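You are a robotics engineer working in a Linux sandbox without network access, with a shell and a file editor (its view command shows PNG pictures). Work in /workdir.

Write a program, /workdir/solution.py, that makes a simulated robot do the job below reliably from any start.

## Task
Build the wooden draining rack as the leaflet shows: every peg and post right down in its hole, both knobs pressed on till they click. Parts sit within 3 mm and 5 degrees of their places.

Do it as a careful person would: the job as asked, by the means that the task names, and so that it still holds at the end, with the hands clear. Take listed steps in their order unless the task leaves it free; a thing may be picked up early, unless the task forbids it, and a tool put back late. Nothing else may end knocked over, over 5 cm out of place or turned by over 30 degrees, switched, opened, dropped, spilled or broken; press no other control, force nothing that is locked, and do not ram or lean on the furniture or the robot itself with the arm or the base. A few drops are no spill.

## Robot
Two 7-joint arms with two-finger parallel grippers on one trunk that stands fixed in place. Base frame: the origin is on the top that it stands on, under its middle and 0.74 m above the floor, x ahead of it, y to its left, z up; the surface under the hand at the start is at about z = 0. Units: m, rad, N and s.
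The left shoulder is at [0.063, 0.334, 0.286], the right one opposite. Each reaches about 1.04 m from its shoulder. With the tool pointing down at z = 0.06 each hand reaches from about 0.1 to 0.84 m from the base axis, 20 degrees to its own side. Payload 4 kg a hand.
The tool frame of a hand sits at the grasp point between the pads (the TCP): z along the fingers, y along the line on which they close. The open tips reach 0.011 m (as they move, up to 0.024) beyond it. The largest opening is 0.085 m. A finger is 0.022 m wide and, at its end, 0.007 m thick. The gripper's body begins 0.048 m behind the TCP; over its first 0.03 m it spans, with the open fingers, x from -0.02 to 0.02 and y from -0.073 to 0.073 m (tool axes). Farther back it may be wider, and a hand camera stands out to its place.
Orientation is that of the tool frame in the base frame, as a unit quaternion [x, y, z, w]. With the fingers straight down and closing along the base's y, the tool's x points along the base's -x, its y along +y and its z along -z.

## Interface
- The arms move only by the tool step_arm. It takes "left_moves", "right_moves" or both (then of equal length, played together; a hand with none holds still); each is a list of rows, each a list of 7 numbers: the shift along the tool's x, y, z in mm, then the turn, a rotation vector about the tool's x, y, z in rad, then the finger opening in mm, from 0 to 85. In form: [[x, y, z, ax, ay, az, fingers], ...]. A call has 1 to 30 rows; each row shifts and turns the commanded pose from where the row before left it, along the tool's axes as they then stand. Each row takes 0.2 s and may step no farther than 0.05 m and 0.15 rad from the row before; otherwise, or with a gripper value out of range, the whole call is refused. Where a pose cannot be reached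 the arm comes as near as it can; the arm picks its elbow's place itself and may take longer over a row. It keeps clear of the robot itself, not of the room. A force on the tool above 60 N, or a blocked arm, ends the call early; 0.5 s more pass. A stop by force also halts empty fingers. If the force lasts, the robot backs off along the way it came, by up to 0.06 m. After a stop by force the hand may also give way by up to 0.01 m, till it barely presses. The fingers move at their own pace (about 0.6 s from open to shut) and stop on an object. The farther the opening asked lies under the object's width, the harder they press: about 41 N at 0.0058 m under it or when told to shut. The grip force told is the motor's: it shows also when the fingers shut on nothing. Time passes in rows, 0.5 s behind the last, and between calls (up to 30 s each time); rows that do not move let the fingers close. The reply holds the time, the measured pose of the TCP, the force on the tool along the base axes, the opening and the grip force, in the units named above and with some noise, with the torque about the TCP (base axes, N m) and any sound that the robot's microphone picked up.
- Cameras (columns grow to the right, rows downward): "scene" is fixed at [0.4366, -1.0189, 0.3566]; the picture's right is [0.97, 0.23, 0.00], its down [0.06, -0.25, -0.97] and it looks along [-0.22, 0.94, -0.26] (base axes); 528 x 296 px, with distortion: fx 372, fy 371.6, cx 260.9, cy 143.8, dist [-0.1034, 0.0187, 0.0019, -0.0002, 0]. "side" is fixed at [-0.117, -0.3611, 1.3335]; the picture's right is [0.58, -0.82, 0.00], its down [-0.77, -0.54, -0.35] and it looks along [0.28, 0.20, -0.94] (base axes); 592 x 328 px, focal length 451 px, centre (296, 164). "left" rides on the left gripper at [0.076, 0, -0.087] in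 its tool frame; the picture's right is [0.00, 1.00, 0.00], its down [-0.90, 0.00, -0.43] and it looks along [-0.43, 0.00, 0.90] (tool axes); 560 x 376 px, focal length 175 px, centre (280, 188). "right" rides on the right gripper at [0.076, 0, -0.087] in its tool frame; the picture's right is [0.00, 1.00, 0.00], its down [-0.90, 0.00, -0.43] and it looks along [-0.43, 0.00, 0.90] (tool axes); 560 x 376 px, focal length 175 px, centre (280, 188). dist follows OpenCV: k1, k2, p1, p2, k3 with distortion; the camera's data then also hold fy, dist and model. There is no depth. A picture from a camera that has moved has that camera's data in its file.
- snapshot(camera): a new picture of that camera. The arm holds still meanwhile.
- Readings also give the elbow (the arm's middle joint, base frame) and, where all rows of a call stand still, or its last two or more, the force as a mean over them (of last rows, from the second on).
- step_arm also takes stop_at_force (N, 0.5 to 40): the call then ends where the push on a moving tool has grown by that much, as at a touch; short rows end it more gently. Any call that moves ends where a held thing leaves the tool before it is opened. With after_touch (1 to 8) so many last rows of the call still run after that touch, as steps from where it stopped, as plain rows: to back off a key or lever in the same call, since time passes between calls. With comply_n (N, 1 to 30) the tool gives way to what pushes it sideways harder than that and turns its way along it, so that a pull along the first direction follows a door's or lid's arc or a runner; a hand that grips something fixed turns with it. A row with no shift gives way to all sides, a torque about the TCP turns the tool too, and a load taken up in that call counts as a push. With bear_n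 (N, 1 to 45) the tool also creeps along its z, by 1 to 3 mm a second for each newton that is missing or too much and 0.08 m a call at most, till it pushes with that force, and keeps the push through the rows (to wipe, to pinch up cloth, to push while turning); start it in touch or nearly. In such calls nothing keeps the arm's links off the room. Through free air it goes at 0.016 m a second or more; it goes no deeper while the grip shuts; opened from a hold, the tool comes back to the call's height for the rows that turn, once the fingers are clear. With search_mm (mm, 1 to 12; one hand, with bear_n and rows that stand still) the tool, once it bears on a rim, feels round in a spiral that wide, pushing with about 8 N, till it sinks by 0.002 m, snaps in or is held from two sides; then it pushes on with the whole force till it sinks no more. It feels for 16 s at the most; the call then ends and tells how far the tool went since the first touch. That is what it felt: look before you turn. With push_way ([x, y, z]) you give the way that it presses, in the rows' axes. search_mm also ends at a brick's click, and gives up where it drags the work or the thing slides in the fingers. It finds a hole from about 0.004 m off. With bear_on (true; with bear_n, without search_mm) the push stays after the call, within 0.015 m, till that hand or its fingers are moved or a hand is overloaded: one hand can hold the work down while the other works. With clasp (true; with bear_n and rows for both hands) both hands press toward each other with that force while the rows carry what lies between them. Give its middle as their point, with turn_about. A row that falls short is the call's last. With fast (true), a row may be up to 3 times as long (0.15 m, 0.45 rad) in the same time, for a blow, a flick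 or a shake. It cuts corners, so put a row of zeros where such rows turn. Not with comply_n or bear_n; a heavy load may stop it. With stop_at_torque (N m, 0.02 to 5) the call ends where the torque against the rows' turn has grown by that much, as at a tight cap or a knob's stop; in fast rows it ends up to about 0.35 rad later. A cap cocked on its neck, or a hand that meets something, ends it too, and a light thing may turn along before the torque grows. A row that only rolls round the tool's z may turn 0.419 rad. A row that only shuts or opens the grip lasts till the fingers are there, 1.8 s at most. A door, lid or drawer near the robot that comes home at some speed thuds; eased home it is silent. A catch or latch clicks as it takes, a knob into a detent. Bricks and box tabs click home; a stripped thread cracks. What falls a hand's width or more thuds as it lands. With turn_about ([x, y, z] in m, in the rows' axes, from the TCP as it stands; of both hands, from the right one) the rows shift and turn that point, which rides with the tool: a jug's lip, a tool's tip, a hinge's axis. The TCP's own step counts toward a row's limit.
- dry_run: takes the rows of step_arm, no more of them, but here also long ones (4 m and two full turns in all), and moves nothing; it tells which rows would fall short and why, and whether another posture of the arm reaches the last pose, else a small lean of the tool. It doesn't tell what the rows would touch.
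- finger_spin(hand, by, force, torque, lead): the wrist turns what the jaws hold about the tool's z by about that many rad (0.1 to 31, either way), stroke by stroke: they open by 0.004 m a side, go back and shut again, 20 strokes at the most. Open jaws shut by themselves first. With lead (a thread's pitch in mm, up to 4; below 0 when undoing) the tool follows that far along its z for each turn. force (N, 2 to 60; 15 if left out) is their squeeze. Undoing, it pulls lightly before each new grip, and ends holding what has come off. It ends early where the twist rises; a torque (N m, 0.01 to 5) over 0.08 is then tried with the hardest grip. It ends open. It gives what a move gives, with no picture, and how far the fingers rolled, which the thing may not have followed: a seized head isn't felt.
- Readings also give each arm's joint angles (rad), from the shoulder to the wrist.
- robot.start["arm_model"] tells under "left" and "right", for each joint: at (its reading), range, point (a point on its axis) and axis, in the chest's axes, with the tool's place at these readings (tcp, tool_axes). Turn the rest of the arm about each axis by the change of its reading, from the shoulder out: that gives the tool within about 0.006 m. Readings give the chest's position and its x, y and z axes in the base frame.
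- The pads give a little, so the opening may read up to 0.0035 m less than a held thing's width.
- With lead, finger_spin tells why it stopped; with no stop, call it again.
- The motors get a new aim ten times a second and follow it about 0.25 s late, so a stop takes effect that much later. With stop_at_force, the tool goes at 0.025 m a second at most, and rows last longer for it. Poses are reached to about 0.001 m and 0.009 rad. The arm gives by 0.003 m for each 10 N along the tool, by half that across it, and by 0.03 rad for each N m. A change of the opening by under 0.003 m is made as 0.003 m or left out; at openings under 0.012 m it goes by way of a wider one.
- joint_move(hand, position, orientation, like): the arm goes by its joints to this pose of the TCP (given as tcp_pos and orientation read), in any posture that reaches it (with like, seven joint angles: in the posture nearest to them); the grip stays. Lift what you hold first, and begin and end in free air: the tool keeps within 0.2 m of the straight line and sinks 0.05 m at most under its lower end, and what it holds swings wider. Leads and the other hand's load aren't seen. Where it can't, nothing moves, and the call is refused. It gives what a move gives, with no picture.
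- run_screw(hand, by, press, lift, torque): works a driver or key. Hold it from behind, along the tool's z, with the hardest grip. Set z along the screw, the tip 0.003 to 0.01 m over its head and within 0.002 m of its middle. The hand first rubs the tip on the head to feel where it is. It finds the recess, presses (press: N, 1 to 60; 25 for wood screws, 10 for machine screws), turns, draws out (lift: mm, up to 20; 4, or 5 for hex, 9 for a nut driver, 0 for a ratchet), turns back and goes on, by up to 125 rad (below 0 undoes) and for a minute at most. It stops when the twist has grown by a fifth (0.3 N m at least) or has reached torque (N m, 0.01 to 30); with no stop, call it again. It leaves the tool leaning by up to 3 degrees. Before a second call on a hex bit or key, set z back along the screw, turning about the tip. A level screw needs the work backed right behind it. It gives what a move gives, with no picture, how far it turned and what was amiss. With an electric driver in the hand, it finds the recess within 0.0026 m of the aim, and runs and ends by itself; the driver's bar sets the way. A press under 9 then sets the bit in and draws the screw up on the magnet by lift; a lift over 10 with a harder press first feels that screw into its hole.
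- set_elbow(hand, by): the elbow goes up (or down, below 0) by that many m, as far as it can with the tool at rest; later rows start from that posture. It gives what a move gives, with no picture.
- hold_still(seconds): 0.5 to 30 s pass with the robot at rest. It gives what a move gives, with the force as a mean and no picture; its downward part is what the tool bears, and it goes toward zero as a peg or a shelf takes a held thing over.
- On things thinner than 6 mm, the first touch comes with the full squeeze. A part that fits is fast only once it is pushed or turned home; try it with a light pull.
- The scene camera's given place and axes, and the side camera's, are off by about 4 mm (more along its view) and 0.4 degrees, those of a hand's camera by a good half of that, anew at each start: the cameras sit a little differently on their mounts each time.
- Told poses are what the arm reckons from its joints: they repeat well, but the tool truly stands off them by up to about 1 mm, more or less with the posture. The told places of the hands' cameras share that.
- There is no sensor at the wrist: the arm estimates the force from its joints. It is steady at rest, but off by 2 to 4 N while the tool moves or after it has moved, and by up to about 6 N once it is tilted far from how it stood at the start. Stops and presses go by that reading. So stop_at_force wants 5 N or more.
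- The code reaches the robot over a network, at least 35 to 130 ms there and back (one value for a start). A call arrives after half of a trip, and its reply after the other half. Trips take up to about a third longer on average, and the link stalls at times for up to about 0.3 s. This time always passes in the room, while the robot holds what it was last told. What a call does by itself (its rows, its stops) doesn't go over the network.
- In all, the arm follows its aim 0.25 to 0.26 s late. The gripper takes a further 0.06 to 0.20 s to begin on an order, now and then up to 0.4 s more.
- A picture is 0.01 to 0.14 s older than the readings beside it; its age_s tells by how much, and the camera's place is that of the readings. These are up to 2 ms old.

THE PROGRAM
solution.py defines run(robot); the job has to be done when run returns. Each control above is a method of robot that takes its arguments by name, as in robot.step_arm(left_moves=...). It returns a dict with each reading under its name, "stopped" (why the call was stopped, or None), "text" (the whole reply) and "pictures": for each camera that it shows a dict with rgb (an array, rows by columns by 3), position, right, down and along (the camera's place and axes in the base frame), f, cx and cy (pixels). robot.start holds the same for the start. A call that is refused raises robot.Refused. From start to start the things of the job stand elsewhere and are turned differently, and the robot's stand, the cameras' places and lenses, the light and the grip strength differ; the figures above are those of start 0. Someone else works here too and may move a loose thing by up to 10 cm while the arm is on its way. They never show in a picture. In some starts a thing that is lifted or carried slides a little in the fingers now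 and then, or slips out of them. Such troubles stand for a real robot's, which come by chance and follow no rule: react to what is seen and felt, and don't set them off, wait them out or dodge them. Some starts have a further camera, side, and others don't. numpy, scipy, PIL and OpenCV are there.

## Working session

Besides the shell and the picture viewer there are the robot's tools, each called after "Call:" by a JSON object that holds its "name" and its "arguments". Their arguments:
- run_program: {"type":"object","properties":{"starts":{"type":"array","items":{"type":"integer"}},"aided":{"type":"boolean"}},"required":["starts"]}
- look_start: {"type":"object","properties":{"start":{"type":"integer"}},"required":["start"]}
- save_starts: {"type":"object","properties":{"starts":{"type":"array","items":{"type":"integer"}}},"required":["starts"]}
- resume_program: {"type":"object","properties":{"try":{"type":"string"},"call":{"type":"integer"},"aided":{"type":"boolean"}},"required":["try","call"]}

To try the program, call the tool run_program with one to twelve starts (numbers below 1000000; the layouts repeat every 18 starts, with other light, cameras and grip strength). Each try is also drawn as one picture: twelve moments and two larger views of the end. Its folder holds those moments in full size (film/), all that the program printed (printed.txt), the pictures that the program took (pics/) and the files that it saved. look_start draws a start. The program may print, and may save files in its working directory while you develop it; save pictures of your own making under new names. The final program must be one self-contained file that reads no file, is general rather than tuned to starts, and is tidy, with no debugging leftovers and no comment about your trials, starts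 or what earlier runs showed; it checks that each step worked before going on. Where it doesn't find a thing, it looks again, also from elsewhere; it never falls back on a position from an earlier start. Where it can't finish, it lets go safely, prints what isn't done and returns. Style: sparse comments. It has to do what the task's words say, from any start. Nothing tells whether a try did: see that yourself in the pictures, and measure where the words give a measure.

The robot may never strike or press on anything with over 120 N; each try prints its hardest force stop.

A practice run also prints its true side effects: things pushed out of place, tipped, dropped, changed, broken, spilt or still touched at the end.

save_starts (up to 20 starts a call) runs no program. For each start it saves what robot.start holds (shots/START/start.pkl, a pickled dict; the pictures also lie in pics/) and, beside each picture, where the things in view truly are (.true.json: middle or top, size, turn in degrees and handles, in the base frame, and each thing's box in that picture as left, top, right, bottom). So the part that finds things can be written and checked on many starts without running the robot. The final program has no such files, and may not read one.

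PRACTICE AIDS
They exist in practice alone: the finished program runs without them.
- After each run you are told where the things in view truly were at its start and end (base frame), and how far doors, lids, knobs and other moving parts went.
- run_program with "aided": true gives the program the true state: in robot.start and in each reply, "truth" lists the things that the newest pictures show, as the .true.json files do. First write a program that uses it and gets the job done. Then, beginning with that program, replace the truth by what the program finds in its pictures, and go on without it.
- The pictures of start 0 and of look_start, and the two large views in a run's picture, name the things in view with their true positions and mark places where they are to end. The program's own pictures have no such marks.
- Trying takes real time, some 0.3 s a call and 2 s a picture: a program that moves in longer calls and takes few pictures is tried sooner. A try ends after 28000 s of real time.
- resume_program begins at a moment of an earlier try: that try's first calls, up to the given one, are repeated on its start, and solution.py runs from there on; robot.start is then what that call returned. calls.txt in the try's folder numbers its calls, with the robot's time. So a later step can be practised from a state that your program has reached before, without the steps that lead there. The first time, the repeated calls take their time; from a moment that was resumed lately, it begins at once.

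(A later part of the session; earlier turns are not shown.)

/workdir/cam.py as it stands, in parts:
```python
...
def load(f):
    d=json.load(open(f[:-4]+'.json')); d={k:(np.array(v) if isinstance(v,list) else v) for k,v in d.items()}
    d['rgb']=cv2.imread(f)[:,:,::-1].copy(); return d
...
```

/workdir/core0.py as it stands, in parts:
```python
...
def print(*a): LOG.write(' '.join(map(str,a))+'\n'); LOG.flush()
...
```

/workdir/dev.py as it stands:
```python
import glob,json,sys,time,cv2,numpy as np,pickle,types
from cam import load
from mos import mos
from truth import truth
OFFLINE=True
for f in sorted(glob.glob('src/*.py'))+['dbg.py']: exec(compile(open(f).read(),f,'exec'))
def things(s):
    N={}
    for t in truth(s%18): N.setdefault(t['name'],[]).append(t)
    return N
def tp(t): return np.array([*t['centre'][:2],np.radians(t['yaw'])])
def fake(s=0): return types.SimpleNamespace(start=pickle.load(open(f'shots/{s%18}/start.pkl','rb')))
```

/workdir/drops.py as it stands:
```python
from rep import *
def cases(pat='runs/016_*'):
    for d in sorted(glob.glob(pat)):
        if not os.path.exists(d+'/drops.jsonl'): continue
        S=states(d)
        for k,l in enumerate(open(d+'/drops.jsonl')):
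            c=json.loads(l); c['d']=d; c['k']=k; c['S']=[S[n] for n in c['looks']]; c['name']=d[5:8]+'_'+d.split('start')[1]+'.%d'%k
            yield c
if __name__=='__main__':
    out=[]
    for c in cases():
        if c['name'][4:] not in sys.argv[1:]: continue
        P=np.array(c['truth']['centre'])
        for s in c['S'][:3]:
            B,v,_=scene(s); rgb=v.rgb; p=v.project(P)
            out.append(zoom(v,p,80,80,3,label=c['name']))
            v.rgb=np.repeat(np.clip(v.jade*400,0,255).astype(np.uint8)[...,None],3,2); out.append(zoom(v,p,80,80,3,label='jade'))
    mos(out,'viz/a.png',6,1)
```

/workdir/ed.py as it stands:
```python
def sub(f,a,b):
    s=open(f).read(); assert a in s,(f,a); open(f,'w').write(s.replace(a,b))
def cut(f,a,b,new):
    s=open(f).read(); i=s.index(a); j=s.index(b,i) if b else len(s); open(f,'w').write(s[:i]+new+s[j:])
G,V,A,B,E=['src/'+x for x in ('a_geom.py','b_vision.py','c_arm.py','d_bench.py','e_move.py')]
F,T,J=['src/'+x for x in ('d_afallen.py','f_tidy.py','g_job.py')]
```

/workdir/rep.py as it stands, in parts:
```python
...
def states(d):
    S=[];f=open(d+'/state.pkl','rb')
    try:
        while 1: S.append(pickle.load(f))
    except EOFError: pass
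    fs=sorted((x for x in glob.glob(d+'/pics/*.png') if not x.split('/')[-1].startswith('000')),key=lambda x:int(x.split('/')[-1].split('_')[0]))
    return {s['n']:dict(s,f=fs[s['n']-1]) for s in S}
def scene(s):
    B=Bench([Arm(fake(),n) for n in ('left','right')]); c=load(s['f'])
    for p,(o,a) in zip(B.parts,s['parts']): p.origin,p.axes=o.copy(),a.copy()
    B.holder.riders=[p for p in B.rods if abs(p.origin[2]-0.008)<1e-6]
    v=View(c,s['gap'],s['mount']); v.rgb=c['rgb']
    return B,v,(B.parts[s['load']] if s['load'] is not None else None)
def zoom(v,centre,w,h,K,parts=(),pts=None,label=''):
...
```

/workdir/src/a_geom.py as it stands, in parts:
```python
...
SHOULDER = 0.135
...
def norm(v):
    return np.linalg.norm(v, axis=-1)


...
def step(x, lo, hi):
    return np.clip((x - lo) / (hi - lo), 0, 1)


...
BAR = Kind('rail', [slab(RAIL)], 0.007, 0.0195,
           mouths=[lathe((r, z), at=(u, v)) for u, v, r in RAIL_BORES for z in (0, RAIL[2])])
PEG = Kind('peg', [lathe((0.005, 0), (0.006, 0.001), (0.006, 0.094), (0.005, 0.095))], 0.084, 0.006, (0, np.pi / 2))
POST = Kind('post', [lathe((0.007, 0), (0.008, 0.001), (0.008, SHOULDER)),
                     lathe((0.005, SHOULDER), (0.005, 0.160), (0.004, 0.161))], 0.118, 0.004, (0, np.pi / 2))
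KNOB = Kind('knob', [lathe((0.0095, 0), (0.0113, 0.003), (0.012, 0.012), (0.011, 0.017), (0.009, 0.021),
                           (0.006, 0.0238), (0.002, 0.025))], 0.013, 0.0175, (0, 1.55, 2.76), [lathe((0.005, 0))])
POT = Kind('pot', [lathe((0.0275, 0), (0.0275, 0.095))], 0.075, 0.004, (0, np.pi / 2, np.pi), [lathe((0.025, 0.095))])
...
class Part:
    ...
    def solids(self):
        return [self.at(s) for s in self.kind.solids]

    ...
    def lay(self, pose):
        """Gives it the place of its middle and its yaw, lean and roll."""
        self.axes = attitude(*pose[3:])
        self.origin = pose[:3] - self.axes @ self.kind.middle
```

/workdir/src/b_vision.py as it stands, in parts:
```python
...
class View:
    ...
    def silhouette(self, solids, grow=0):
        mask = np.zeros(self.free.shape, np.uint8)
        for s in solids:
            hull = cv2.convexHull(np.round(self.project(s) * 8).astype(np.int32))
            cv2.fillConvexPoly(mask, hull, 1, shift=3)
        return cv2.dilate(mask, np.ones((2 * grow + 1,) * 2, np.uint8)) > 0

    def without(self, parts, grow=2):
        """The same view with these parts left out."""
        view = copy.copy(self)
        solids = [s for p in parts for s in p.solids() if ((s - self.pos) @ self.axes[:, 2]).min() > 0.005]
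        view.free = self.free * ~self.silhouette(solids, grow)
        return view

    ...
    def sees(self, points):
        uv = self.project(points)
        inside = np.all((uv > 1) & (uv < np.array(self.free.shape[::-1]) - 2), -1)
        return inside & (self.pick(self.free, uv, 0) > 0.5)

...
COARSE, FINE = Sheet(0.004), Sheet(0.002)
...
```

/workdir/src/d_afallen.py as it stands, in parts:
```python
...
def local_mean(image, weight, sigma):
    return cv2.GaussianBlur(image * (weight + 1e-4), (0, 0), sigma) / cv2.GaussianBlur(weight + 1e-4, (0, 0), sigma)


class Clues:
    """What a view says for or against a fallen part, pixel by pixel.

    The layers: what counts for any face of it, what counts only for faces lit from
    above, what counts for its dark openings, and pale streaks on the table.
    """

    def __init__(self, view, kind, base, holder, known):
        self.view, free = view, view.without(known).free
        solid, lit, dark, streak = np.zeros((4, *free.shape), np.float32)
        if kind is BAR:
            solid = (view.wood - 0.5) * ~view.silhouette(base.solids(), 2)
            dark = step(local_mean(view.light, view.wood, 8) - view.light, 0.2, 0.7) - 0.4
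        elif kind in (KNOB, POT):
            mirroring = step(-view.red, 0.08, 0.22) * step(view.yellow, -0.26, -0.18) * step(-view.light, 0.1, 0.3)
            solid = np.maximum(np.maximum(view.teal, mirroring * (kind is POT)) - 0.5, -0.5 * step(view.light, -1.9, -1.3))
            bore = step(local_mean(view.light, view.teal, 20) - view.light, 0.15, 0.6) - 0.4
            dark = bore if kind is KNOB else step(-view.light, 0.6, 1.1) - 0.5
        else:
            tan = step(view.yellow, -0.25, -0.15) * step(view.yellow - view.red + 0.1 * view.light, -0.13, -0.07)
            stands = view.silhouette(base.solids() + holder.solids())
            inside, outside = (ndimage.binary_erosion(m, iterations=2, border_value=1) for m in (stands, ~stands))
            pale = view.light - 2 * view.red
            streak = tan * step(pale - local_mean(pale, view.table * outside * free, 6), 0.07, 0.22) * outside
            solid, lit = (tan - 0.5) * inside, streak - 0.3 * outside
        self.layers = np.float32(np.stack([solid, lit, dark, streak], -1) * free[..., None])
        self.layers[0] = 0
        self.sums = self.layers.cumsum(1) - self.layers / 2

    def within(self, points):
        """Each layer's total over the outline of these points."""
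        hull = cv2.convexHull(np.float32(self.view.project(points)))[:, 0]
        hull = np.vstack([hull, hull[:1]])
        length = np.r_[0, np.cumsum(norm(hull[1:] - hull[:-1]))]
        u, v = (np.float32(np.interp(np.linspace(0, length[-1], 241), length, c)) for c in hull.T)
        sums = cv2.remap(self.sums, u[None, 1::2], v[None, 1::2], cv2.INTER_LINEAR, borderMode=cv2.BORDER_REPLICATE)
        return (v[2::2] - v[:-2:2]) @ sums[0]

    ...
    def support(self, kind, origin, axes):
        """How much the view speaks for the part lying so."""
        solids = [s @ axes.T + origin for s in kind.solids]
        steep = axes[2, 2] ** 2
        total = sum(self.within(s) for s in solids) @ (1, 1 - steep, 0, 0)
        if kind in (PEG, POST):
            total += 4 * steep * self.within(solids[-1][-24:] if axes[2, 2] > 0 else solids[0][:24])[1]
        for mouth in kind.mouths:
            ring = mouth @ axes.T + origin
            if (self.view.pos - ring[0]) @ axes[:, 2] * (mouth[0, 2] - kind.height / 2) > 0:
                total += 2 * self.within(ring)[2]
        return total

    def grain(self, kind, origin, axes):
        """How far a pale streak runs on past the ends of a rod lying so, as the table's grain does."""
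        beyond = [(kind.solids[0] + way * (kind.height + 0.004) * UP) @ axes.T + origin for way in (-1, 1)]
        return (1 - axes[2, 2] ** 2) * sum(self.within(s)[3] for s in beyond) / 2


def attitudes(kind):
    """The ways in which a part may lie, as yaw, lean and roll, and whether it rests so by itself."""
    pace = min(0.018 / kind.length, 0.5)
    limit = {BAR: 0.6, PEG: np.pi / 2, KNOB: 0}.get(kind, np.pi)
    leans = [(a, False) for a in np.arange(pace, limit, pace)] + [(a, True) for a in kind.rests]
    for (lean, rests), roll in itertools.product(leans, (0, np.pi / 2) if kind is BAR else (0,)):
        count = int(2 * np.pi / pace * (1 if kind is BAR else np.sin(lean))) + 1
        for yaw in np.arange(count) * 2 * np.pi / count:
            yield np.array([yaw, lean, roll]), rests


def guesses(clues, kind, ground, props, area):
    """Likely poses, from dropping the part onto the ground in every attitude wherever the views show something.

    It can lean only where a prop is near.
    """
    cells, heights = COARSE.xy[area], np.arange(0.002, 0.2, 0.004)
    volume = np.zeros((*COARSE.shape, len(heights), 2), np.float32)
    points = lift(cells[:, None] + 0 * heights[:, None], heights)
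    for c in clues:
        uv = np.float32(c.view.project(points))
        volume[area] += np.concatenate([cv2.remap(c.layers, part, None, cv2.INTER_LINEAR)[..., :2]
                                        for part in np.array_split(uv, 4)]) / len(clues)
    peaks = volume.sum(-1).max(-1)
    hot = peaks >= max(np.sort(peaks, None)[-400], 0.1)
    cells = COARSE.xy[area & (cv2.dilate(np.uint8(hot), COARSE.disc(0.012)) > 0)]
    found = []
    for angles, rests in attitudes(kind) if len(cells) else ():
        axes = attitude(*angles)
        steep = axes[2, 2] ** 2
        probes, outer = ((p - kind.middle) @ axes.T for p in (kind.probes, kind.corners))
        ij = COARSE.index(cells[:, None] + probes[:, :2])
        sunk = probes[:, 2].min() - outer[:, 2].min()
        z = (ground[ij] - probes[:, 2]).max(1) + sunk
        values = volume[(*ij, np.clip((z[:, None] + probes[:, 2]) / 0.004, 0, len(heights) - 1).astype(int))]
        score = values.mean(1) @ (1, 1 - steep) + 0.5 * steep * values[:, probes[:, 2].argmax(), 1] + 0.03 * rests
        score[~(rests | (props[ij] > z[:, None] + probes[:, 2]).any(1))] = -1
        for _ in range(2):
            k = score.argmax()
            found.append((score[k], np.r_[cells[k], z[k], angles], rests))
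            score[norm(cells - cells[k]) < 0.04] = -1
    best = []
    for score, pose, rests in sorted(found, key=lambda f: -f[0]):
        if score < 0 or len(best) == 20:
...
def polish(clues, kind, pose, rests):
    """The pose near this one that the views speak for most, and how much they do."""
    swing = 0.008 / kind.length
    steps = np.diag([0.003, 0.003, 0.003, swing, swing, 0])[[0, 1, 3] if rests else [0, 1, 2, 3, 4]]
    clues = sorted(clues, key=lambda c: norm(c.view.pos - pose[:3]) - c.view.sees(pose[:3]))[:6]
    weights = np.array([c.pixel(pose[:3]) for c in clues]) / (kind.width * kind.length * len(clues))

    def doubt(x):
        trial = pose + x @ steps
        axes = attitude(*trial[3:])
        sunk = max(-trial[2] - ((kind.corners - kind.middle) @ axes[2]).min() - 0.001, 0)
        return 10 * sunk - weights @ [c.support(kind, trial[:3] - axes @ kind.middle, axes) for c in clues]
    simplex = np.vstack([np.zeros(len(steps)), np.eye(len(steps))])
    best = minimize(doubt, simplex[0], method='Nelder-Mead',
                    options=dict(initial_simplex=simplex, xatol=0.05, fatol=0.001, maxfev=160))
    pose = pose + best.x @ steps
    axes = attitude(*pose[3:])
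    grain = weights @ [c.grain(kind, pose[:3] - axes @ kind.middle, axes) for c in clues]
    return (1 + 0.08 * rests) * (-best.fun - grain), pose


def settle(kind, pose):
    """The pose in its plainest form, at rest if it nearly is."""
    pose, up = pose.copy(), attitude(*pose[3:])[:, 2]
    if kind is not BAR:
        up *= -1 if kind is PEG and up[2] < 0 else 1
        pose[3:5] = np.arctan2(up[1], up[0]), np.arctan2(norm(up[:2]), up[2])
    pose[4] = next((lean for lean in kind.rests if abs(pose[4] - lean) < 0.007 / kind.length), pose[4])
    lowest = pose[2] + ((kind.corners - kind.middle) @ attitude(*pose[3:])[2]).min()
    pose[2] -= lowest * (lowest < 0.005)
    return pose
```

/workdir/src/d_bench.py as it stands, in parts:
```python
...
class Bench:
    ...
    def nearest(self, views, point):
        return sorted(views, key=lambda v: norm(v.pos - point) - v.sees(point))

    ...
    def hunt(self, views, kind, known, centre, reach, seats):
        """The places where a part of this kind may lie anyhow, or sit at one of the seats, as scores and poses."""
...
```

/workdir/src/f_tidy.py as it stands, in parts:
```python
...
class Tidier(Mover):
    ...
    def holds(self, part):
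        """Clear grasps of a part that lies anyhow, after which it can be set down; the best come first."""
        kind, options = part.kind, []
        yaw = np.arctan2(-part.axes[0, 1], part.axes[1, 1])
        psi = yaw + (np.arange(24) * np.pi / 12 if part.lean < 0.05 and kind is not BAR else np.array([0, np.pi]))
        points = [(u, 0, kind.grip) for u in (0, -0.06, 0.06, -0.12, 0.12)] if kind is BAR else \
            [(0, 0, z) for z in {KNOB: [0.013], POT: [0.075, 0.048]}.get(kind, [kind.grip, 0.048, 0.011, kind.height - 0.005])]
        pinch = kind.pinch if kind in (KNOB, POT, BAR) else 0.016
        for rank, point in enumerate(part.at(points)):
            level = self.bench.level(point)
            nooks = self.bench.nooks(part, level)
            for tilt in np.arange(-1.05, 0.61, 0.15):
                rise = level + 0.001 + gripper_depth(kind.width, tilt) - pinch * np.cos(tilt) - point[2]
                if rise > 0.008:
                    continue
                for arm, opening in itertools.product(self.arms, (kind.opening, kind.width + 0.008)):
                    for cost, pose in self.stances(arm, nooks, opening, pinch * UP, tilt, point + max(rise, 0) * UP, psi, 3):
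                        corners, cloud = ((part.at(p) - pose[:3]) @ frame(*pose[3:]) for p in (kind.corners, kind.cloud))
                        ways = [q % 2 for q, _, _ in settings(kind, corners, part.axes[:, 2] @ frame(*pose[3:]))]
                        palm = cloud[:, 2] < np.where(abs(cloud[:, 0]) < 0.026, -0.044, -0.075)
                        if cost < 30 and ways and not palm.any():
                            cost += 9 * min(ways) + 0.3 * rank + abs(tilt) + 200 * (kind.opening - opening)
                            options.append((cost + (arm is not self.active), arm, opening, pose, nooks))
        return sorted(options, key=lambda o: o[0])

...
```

View /workdir/viz/a.png

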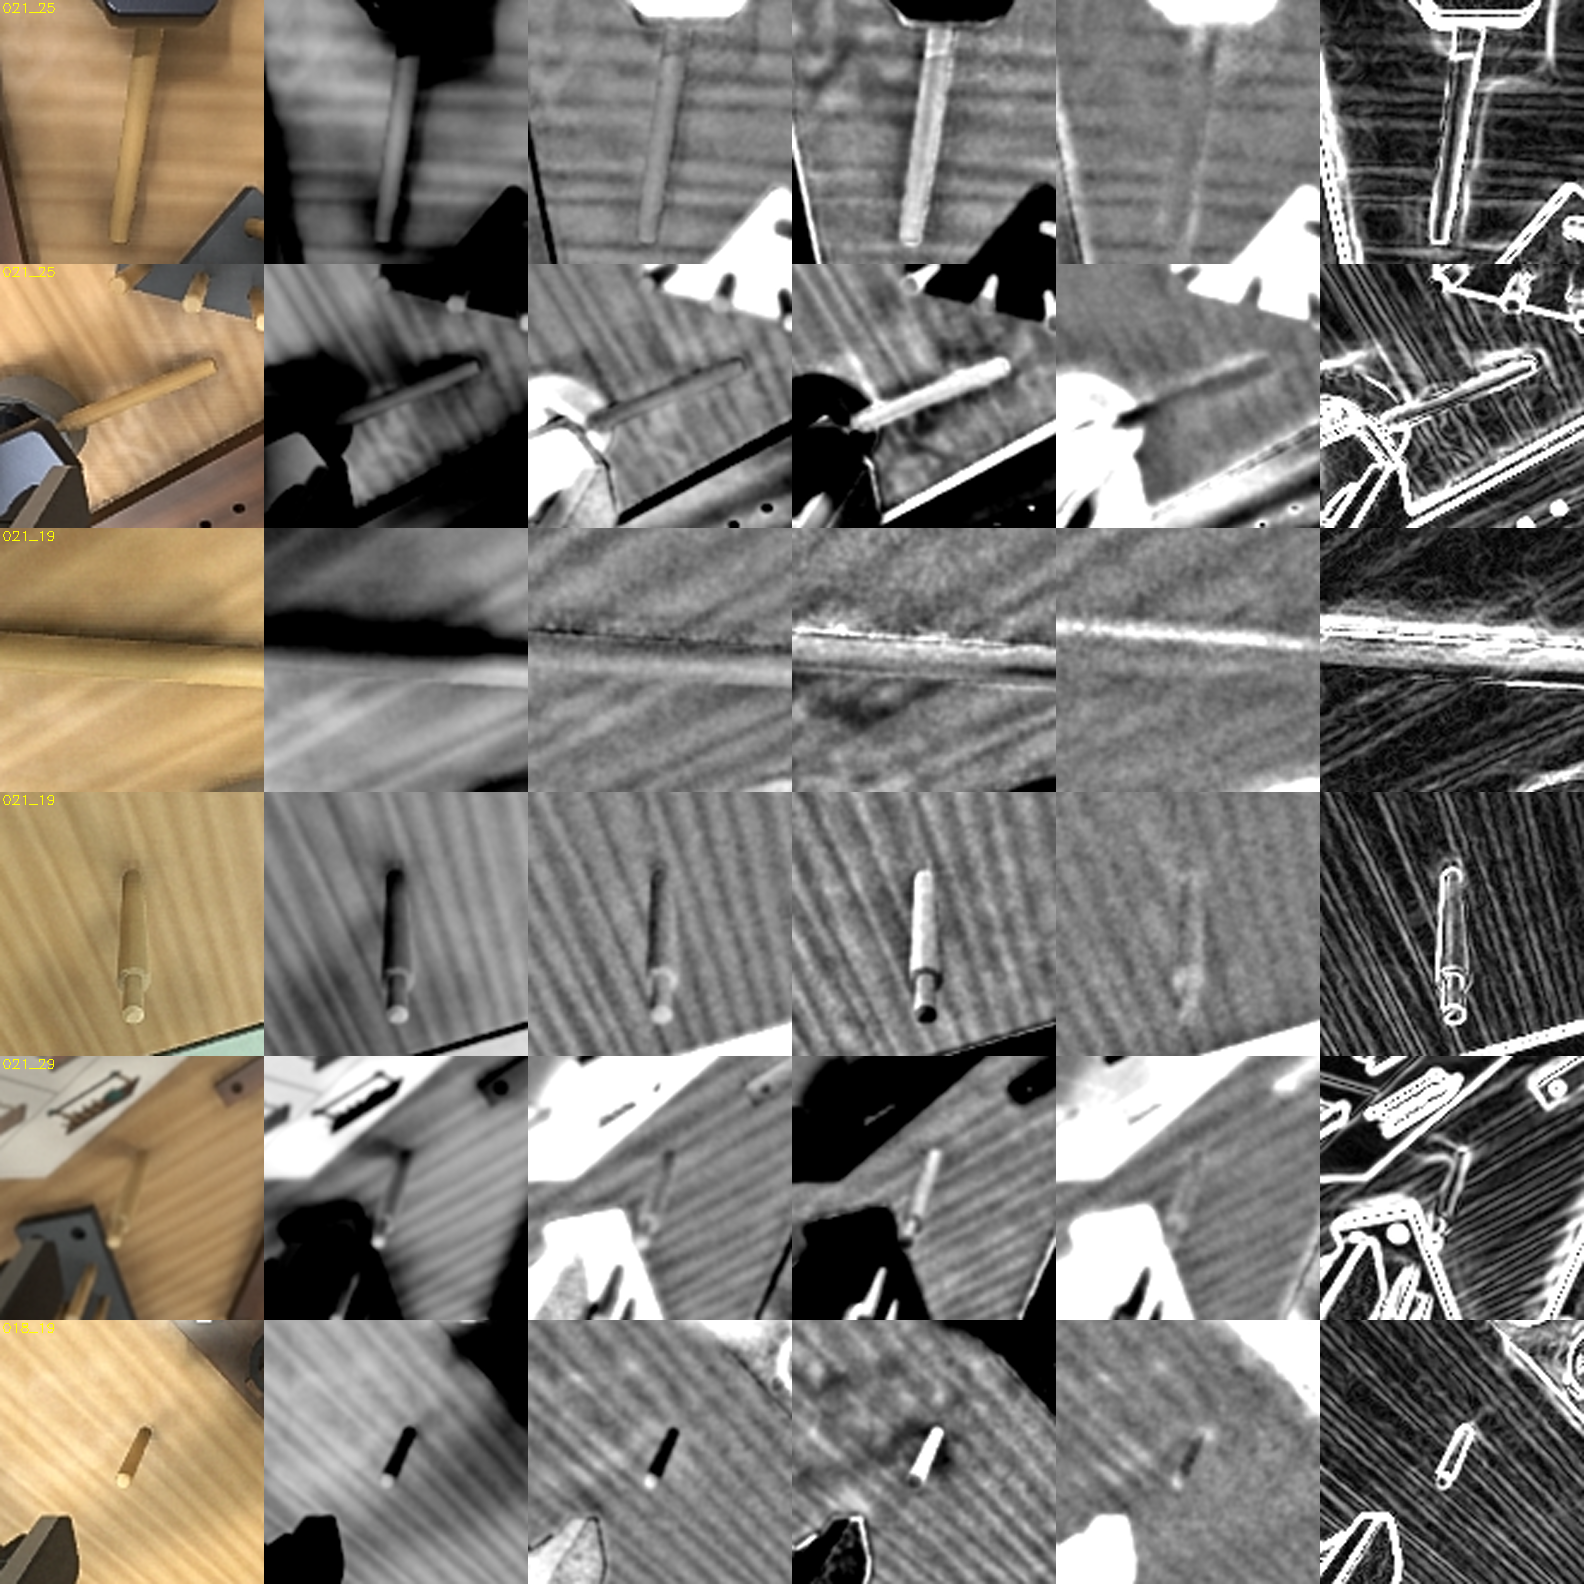

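```bash
cd /workdir && cat > t20.py <<'EOF'
from drops import *
D=[]; prev={}; cur=None
for c in cases('runs/0[12][16789]_*'):
    if c['d']!=cur: cur=c['d']; prev={}
    if not c['truth']: continue
    old=c['d'][5:8] in('016','017')
    B=scene(c['S'][0])[0]; part=B.parts[c['part']]; kind=part.kind
    if kind not in (PEG,POST): continue
    views=[scene(s)[1] for s in c['S'][:9]]
    B.table=(COARSE.xy[...,0]>-0.05)&(COARSE.xy[...,0]<0.54)&(abs(COARSE.xy[...,1])<0.6); B.clutter*=0
    for i,(o,a) in prev.items(): B.parts[i].origin,B.parts[i].axes=o,a
    known=[p for p in B.parts[2:] if p is not part and p.origin[0]>-0.9]
    T=np.array(c['truth']['centre'])
    C=B.hunt(B.nearest(views,T)[:6],kind,known,T,0.05,[])
    if not C: continue
    part.lay(C[0][1])
    if old: prev[c['part']]=(part.origin,part.axes)
    if norm(part.middle-T)>0.005 or abs(np.sin(part.lean)-np.sin(np.radians(c['truth']['tilt'])))>0.1: continue
    for v in views:
        if not v.sees(part.middle): continue
        free=v.without(known+B.trunk+[B.base,B.holder],3).free
        ok=v.table*free; hp=lambda x:x-local_mean(x,ok,8)
        X=np.stack([hp(v.light),hp(v.red),hp(v.yellow),v.light,v.red,v.yellow],-1)
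        sil=v.silhouette(part.solids()); pos=ndimage.binary_erosion(sil)&(free>0)
        near=v.silhouette(part.solids(),12)&~v.silhouette(part.solids(),2)&(ok>0.5)
        far=ndimage.binary_erosion(ok>0.5,iterations=3)&~v.silhouette(part.solids(),12)
        pick=lambda m,n:X[m][np.random.permutation(m.sum())[:n]]
        if pos.sum()>20: D.append((c['name'],part.lean,pick(pos,150),pick(near,300),pick(far,600)))
pickle.dump(D,open('/tmp/rods.pkl','wb')); print(len(D),len({d[0] for d in D}))
EOF
python3 t20.py && cat > t21.py <<'EOF'
import pickle,numpy as np,cv2
D=pickle.load(open('/tmp/rods.pkl','rb'))
up=np.vstack([d[2] for d in D if d[1]<0.6]); ly=np.vstack([d[2] for d in D if d[1]>=0.6]); near=np.vstack([d[3] for d in D]); far=np.vstack([d[4] for d in D])
print(len(up),len(ly),len(near),len(far))
out=[]
for (a,b,ra,rb) in ((0,2,0.6,0.25),(0,1,0.6,0.15),(1,2,0.15,0.25)):
    im=np.zeros((100,100,3))
    for ch,X in ((2,up),(1,ly),(0,np.vstack([near,far]))):
        h=np.histogram2d(X[:,b],X[:,a],100,[[-rb,rb],[-ra,ra]])[0][::-1]/len(X); im[...,ch]=np.clip((np.log10(h+1e-9)+4.3)/2,0,1)*255
    im=cv2.resize(np.uint8(im),None,fx=5,fy=5,interpolation=0); im[250]=128; im[:,250]=128; out.append(im)
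cv2.imwrite('viz/a.png',np.hstack(out))
from scipy.optimize import minimize
N=np.vstack([near,far])
def ev(X,w): return np.maximum(X[:,:3]@w[:3]*30+w[3],X[:,:3]@w[4:7]*30+w[7])
def loss(w): return sum(np.logaddexp(0,-np.clip(ev(X,w),-4,9)).mean() for X in (up,ly))/2+4*np.logaddexp(0,np.clip(ev(N[::3],w),-9,4)).mean()
r=minimize(loss,[0,-1,1,-2,.3,-.6,0,-2],method='BFGS'); w=r.x; print(r.fun,(w*[30,30,30,1,30,30,30,1]).round(1))
for n,X in (('up',up),('ly',ly),('near',near),('far',far)):
    old=np.clip((X[:,0]-2*X[:,1]-0.07)/0.15,0,1).mean()
    print(n,'old %.3f'%old,'new %.3f'%(1/(1+np.exp(-ev(X,w)))).mean(),'a %.3f b %.3f'%((X[:,:3]@w[:3]*30+w[3]>0).mean(),(X[:,:3]@w[4:7]*30+w[7]>0).mean()))
EOF
python3 t21.py
```

```text
130 30
8205 8232 38669 78000
0.6019996229390366 [ -29.9 -355.6  222.8   -6.2   37.  -336.   143.    -9.2]
up old 0.202 new 0.794 a 0.649 b 0.248
ly old 0.611 new 0.897 a 0.447 b 0.745
near old 0.040 new 0.028 a 0.011 b 0.005
far old 0.028 new 0.034 a 0.011 b 0.006
```

View /workdir/viz/a.png

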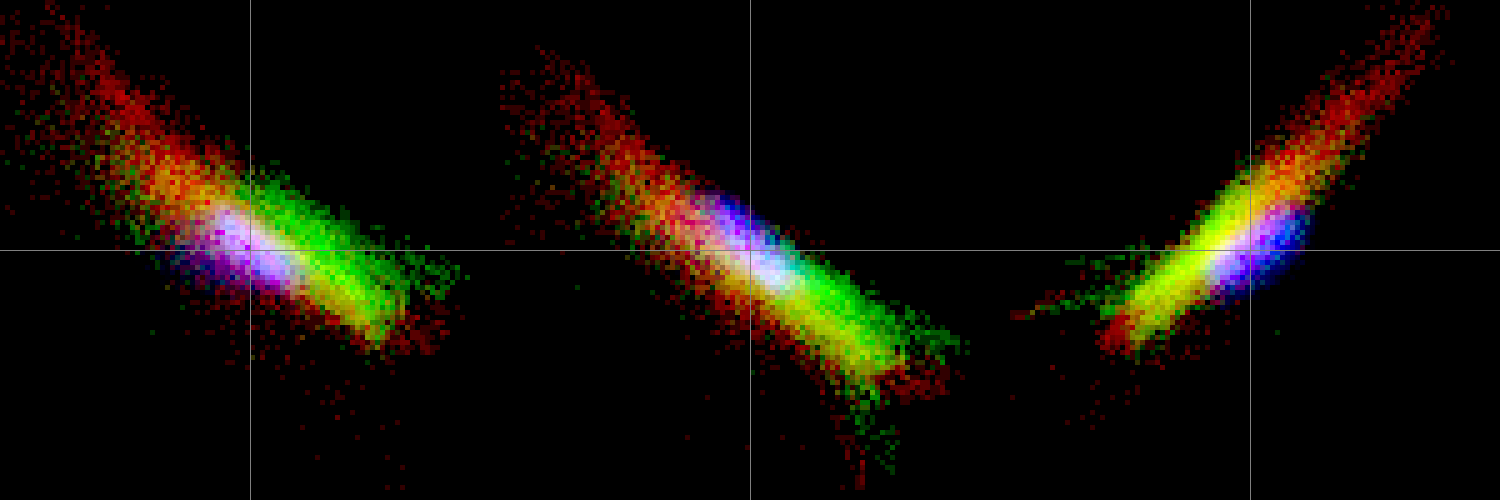

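```bash
cd /workdir && python3 - <<'EOF'
from ed import *
cut(F,"class Clues:","    def within(",'''class Clues:
    """What a view says for or against a fallen part, pixel by pixel: for its faces, and for its dark openings."""

    def __init__(self, view, kind, base, holder, known):
        self.view, free = view, view.without(known).free
        dark = np.zeros_like(free)
        if kind is BAR:
            solid = (view.wood - 0.5) * ~view.silhouette(base.solids(), 2)
            dark = step(local_mean(view.light, view.wood, 8) - view.light, 0.2, 0.7) - 0.4
        elif kind in (KNOB, POT):
            mirroring = step(-view.red, 0.08, 0.22) * step(view.yellow, -0.26, -0.18) * step(-view.light, 0.1, 0.3)
            solid = np.maximum(np.maximum(view.teal, mirroring * (kind is POT)) - 0.5, -0.5 * step(view.light, -1.9, -1.3))
            bore = step(local_mean(view.light, view.teal, 20) - view.light, 0.15, 0.6) - 0.4
            dark = bore if kind is KNOB else step(-view.light, 0.6, 1.1) - 0.5
        else:
            tan = step(view.yellow, -0.25, -0.15) * step(view.yellow - view.red + 0.1 * view.light, -0.13, -0.07)
            stands = view.silhouette(base.solids() + holder.solids())
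            inside, outside = (ndimage.binary_erosion(m, iterations=2, border_value=1) for m in (stands, ~stands))
            bare = ndimage.binary_erosion(view.table * outside * free > 0.5)
            olive, light = (x - local_mean(x, np.float32(bare), 12) for x in (view.yellow - 1.8 * view.red, view.light))
            unlike = step(olive + 0.14 * np.minimum(abs(light), 0.3), 0.025, 0.06) * step(view.red, -0.16, -0.11)
            solid = (tan - 0.5) * inside + (tan * unlike - 0.4) * outside
        self.layers = np.float32(np.stack([solid, dark], -1) * free[..., None])
        self.layers[0] = 0
        self.sums = self.layers.cumsum(1) - self.layers / 2

''')
cut(F,"        solids = [s @ axes.T + origin for s in kind.solids]","        for mouth in kind.mouths:","        total = sum(self.within(s @ axes.T + origin)[0] for s in kind.solids)\n")
sub(F,"self.within(ring)[2]","self.within(ring)[1]")
cut(F,"\n    def grain(","\n\ndef attitudes","")
sub(F,"volume = np.zeros((*COARSE.shape, len(heights), 2), np.float32)","volume = np.zeros((*COARSE.shape, len(heights)), np.float32)")
sub(F,"cv2.remap(c.layers, part, None, cv2.INTER_LINEAR)[..., :2]","cv2.remap(c.layers, part, None, cv2.INTER_LINEAR)[..., 0]")
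sub(F,"peaks = volume.sum(-1).max(-1)","peaks = volume.max(-1)")
sub(F,"        steep = axes[2, 2] ** 2\n","")
sub(F,"values.mean(1) @ (1, 1 - steep) + 0.5 * steep * values[:, probes[:, 2].argmax(), 1] + 0.03 * rests","values.mean(1) + 0.03 * rests")
cut(F,"    pose = pose + best.x @ steps","\n\ndef settle","    return -(1 + 0.08 * rests) * best.fun, pose + best.x @ steps\n")
sub(T,"[kind.grip, 0.048, 0.011, kind.height - 0.005])]","[kind.grip, 0.048, 0.011, min(kind.height, SHOULDER) - 0.005])]")
EOF
cat > t17.py <<'EOF'
from rep import *
out=[]
for a in sys.argv[2:]:
    run,ns=a.split(':'); S=states(glob.glob('runs/'+run.replace('_','_start'))[0])
    for n in ns.split(','):
        B,v,_=scene(S[int(n)]); kind=globals()[sys.argv[1]]
        cl=Clues(v,kind,B.base,B.holder,[p for p in B.parts[2:] if p.origin[0]>-0.9 and any(abs(p.origin[2]-z)<1e-6 for z in (0.008,0.01,0.145,0.159)) or p.kind is not kind]+B.trunk)
        out.append(zoom(v,(280,150),400,300,1,label=a))
        v.rgb=np.repeat(np.clip(128+250*cl.layers[...,:1],0,255).astype(np.uint8),3,2); out.append(zoom(v,(280,150),400,300,1))
mos(out,'viz/a.png',4,1)
EOF
python3 t17.py POST 021_25:17,18 021_19:43,82 021_29:24,27 021_21:32,36; (timeout 500 python3 t16.py '0[12][81]' > /tmp/o1.txt 2>&1 &) ; Q=1 timeout 560 python3 t16.py '01[67]' | grep -E "peg|post"; grep -E "peg|post" /tmp/o1.txt
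```

```text
016_1.2 peg rank [0] 0.14 far 0.09 close 0.14 [-1.  1.  7.] lean 0/0 z 0.048 1s BAD
016_1.4 peg rank [0] 0.14 far 0.13 close 0.15 [-0. -1.  5.] lean 0/0 z 0.072 1s BAD
016_1.5 peg rank [] 0.00 far 0.27 close 0.29 [ 52. -96. -38.] lean 85/0 z 0.078 1s BAD
016_1.7 peg rank [1] 0.10 far 0.16 close 0.12 [-1.  1.  9.] lean 0/0 z 0.078 1s BAD
016_1.8 peg rank [1] 0.09 far 0.15 close 0.10 [0. 1. 0.] lean 0/0 z 0.078 1s 
016_2.2 peg rank [0] 0.11 far 0.03 close 0.11 [-1.  1.  5.] lean 0/0 z 0.072 1s BAD
016_2.7 peg rank [0] 0.39 far 0.07 close 0.39 [-1. -1. -8.] lean 90/100 z 0.014 1s BAD
016_3.2 peg rank [2] 0.08 far 0.14 close 0.08 [ 0. -0. -1.] lean 0/0 z 0.078 1s 
016_3.4 peg rank [1] 0.11 far 0.16 close 0.11 [-1.  0.  4.] lean 0/0 z 0.072 1s 
016_4.2 peg rank [] 0.00 far 0.10 close 0.10 [1. 0. 0.] lean 90/90 z 0.006 1s 
016_4.5 peg rank [0] 0.11 far 0.07 close 0.11 [-4.  3. 19.] lean 13/12 z 0.055 1s BAD
016_4.6 peg rank [0] 0.46 far 0.06 close 0.46 [-2. 38.  0.] lean 90/90 z 0.006 1s BAD
016_4.7 peg rank [] 0.00 far 0.31 close 0.11 [  3. -35.   0.] lean 90/90 z 0.006 1s BAD
017_6.0 post rank [0] 0.10 far 0.00 close 0.10 [ 0.  2. -2.] lean 168/12 z 0.088 3s BAD
018_19.0 post rank [0] 0.13 far 0.03 close 0.15 [-2.  0. -1.] lean 0/0 z 0.105 3s 
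018_19.1 peg rank [0] 0.56 far 0.01 close 0.47 [-0.  3.  0.] lean 90/90 z 0.006 1s 
018_19.2 peg rank [0] 0.20 far 0.00 close 0.20 [ 1.  2. -1.] lean 0/0 z 0.048 1s 
018_19.3 peg rank [0] 0.38 far 0.00 close 0.37 [ 1.  1. -1.] lean 70/112 z 0.023 1s 
018_19.4 peg rank [0] 0.14 far 0.01 close 0.14 [-0.  2. -1.] lean 0/180 z 0.048 1s 
018_19.5 peg rank [0] 0.04 far 0.01 close 0.03 [ -1.  -2. -14.] lean 0/0 z 0.078 1s BAD
018_19.6 peg rank [0] 0.04 far 0.03 close 0.14 [ 0.  2. -1.] lean 0/0 z 0.078 1s 
018_19.13 peg rank [0] 0.10 far 0.01 close 0.09 [-1.  1.  4.] lean 90/111 z 0.032 1s BAD
021_19.0 post rank [0] 0.49 far -0.01 close 0.50 [-1.  1.  0.] lean 90/90 z 0.008 2s 
021_19.1 post rank [0] 0.53 far 0.14 close 0.40 [1. 4. 0.] lean 90/90 z 0.008 2s 
021_19.2 post rank [0] 0.50 far -0.05 close 0.44 [1. 2. 0.] lean 90/90 z 0.008 2s 
021_19.3 post rank [0] 0.19 far 0.03 close 0.18 [ 1.  2. -1.] lean 0/0 z 0.081 2s 
021_21.0 post rank [1] 0.02 far 0.50 close 0.04 [-3.  1.  1.] lean 8/9 z 0.089 2s 
021_21.1 post rank [1] 0.05 far 0.54 close 0.05 [ 1.  2. -1.] lean 9/9 z 0.089 4s 
021_21.2 post rank [1] 0.04 far 0.15 close 0.05 [ 1.  1. -2.] lean 9/9 z 0.089 4s 
021_21.3 post rank [1] 0.07 far 0.08 close 0.07 [ 1.  2. -1.] lean 8/9 z 0.089 3s 
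021_25.0 post rank [0] 0.36 far 0.22 close 0.44 [-0. -1.  1.] lean 110/73 z 0.031 3s BAD
021_29.0 post rank [0] 0.11 far -0.00 close 0.12 [-0. -0. -1.] lean 0/0 z 0.081 3s 
021_29.1 peg rank [0] 0.14 far 0.02 close 0.18 [ 1.  0. -1.] lean 0/0 z 0.048 1s 
```

View /workdir/viz/a.png

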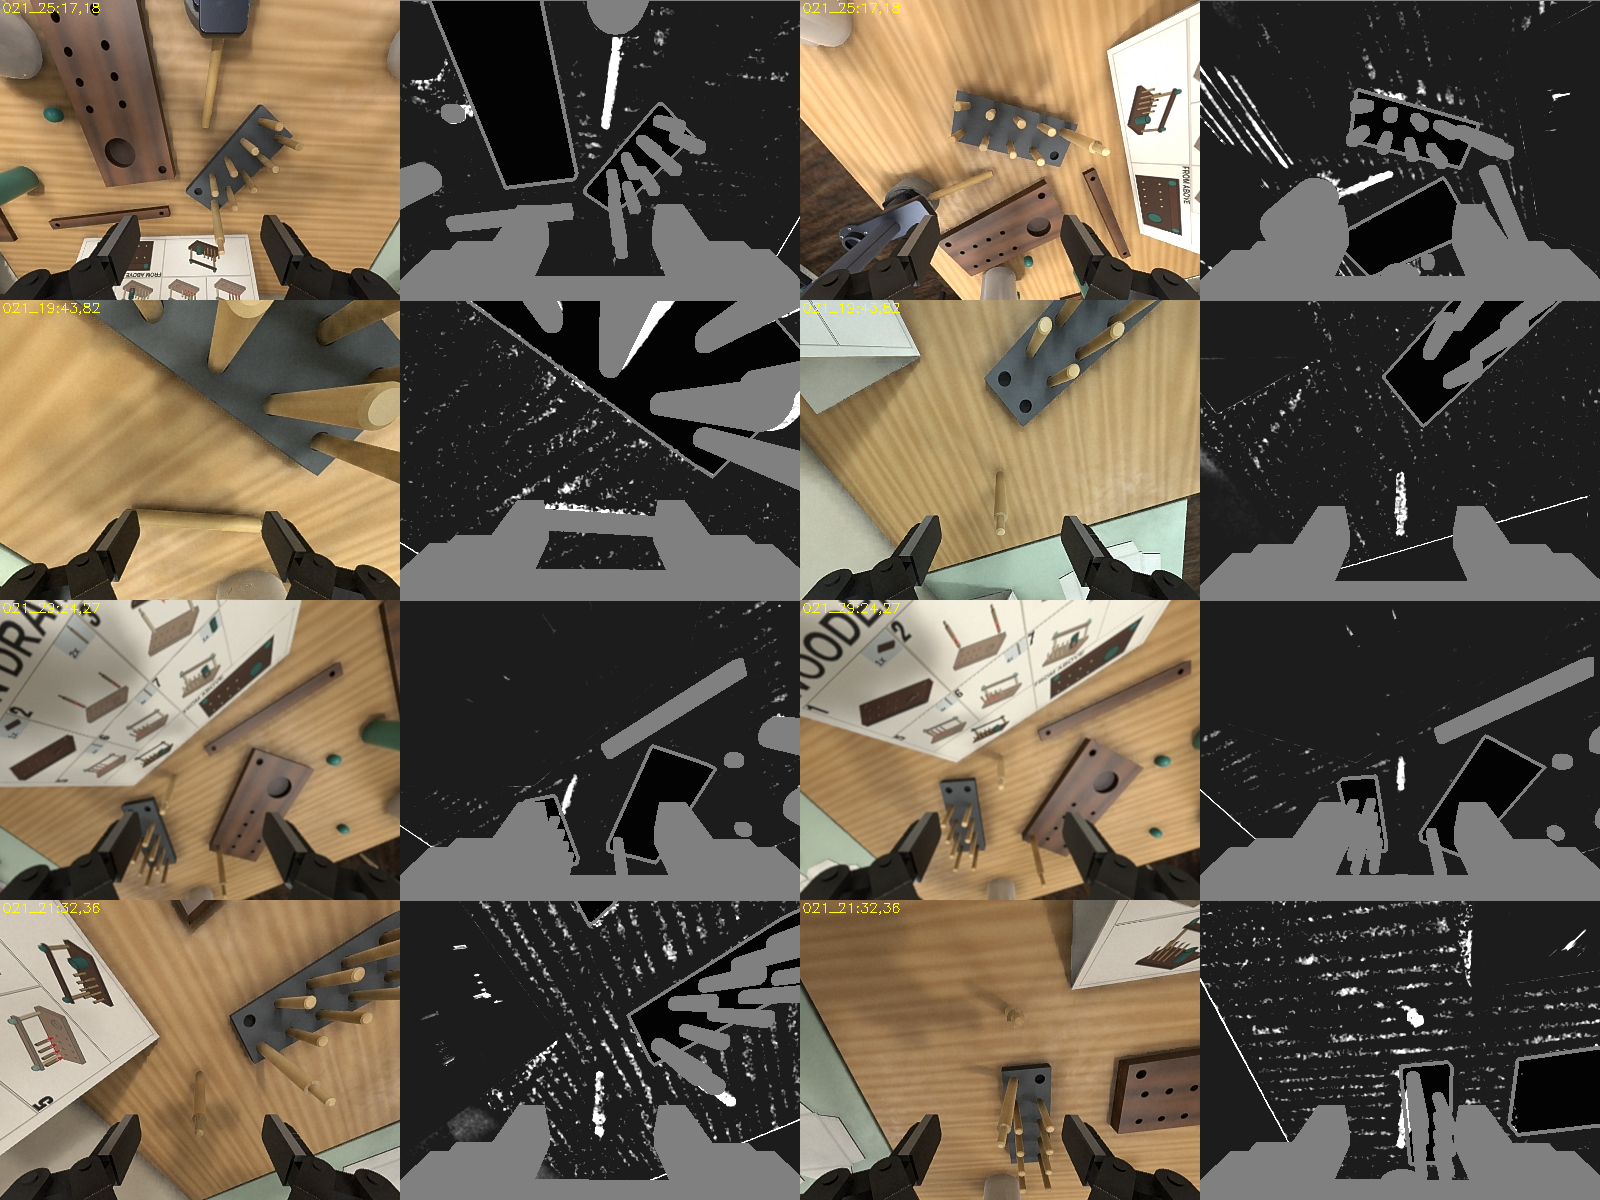

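```bash
cd /workdir && python3 - <<'EOF'
from ed import *
cut(F,"            tan = step(view.yellow, -0.25","        self.layers = np.float32(",'''            tan = step(view.yellow, -0.25, -0.15) * step(view.yellow - view.red + 0.1 * view.light, -0.13, -0.07)
            stands = view.silhouette(base.solids() + holder.solids())
            inside, outside = (ndimage.binary_erosion(m, iterations=2, border_value=1) for m in (stands, ~stands))
            solid = (tan - 0.5) * inside + (tan * unlike_table(view, outside * free) - 0.35) * outside
''')
sub(F,"class Clues:",'''def unlike_table(view, free):
    """Where the picture is more olive than the table about it and its grain: the rods' wood is."""
    bare = np.float32(ndimage.binary_erosion(view.table * free > 0.5))
    olive, light = (x - local_mean(x, bare, 12) for x in (view.yellow - 1.8 * view.red, view.light))
    calm = bare * (abs(light) < 0.1) * (abs(olive) < 0.04)
    olive += 0.14 * np.minimum(abs(light), 0.3) - np.clip(light, -0.1, 0.1) * (calm * olive * light).sum() / ((calm * light ** 2).sum() + 0.1)
    noise = np.maximum(local_mean(np.minimum(abs(olive), 0.04), bare, 25), 0.012)
    return cv2.morphologyEx(step(olive / noise, 2.0, 4.2) * step(view.red, -0.16, -0.11), cv2.MORPH_OPEN, np.ones((3, 3)))


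class Clues:''')
EOF
python3 t17.py POST 021_25:17,18 021_19:43,82 021_29:24,27 021_21:32,36; (timeout 500 python3 t16.py '0[12][81]' > /tmp/o1.txt 2>&1 &) ; Q=1 timeout 560 python3 t16.py '01[67]' | grep -E "peg|post"; grep -E "peg|post" /tmp/o1.txt
```

```text
016_1.3 peg rank [] 0.00 far 0.22 close 0.22 [ 40. -66.  11.] lean 78/90 z 0.036 1s BAD
016_1.4 peg rank [2] 0.14 far 0.19 close 0.15 [-0. -1.  4.] lean 0/0 z 0.072 1s BAD
016_1.5 peg rank [1] 0.11 far 0.15 close 0.16 [ 51.   7. -56.] lean 81/0 z 0.078 1s BAD
016_1.6 peg rank [2] 0.17 far 0.44 close 0.17 [-0.  1. -1.] lean 0/0 z 0.048 1s 
016_1.7 peg rank [3] 0.10 far 0.48 close 0.25 [ 74. 118. -72.] lean 90/0 z 0.078 1s BAD
016_1.8 peg rank [2] 0.14 far 0.51 close 0.15 [ 1. -0.  2.] lean 0/0 z 0.078 1s 
016_2.4 peg rank [0] 0.11 far 0.04 close 0.11 [-1.  1.  5.] lean 0/0 z 0.072 1s BAD
016_2.7 peg rank [0] 0.45 far 0.10 close 0.45 [-0. -1. -8.] lean 90/100 z 0.014 1s BAD
016_3.2 peg rank [1] 0.08 far 0.13 close 0.08 [ 0. -0. -1.] lean 0/0 z 0.078 1s 
016_3.4 peg rank [2] 0.11 far 0.20 close 0.11 [-1.  0.  3.] lean 0/0 z 0.072 1s 
016_4.2 peg rank [] 0.00 far 0.11 close 0.10 [ 1. -0.  0.] lean 90/90 z 0.006 1s 
016_4.5 peg rank [0] 0.11 far 0.07 close 0.11 [-3.  3. 16.] lean 13/12 z 0.055 1s BAD
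016_4.6 peg rank [1] 0.06 far 0.07 close 0.07 [-4. 38.  0.] lean 90/90 z 0.006 1s BAD
016_4.7 peg rank [1] 0.16 far 0.31 close 0.16 [  4. -35.   0.] lean 90/90 z 0.006 1s BAD
017_10.0 post rank [1] 0.01 far 0.02 close 0.02 [1. 6. 0.] lean 90/90 z 0.008 3s BAD
017_10.1 post rank [0] 0.07 far 0.01 close 0.07 [ 5.  6. 10.] lean 178/0 z 0.081 3s BAD
017_6.0 post rank [0] 0.11 far 0.01 close 0.11 [2. 2. 5.] lean 169/12 z 0.088 3s BAD
018_19.0 post rank [0] 0.10 far 0.04 close 0.10 [-2.  0. -0.] lean 0/0 z 0.105 3s 
018_19.1 peg rank [0] 0.59 far 0.06 close 0.41 [0. 3. 0.] lean 90/90 z 0.006 1s 
018_19.2 peg rank [0] 0.26 far 0.00 close 0.25 [ 1.  2. -1.] lean 0/0 z 0.048 1s 
018_19.3 peg rank [0] 0.42 far 0.07 close 0.36 [ 1.  2. -1.] lean 69/112 z 0.023 1s 
018_19.4 peg rank [0] 0.15 far 0.02 close 0.16 [-0.  1. -1.] lean 0/180 z 0.048 1s 
018_19.5 peg rank [0] 0.04 far 0.01 close 0.03 [-0. -0. -0.] lean 6/0 z 0.078 1s 
018_19.6 peg rank [0] 0.04 far 0.03 close 0.15 [ 0.  2. -1.] lean 0/0 z 0.078 1s 
018_19.13 peg rank [0] 0.11 far 0.03 close 0.09 [-4. -1.  4.] lean 90/111 z 0.032 1s BAD
021_19.0 post rank [0] 0.36 far -0.00 close 0.37 [-1.  1.  0.] lean 90/90 z 0.008 2s 
021_19.1 post rank [0] 0.56 far 0.14 close 0.22 [1. 4. 0.] lean 90/90 z 0.008 2s 
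021_19.2 post rank [0] 0.55 far 0.25 close 0.28 [2. 4. 0.] lean 90/90 z 0.008 2s BAD
021_19.3 post rank [0] 0.24 far 0.01 close 0.20 [ 1.  2. -1.] lean 0/0 z 0.081 2s 
021_21.0 post rank [2] 0.02 far 0.32 close 0.04 [1. 1. 1.] lean 9/9 z 0.089 2s 
021_21.1 post rank [1] 0.07 far 0.54 close 0.05 [ 1.  1. -3.] lean 9/9 z 0.089 3s 
021_21.2 post rank [1] 0.06 far 0.17 close 0.05 [ 1.  2. -2.] lean 8/9 z 0.089 2s 
021_21.3 post rank [1] 0.07 far 0.13 close 0.08 [-0.  1. -0.] lean 10/9 z 0.089 3s 
021_25.0 post rank [0] 0.38 far 0.23 close 0.42 [-2.  0.  2.] lean 71/73 z 0.031 3s 
021_29.0 post rank [0] 0.13 far 0.01 close 0.12 [ 0. -0. -1.] lean 0/0 z 0.081 2s 
021_29.1 peg rank [0] 0.17 far 0.13 close 0.21 [ 1.  0. -1.] lean 0/0 z 0.048 1s 
```

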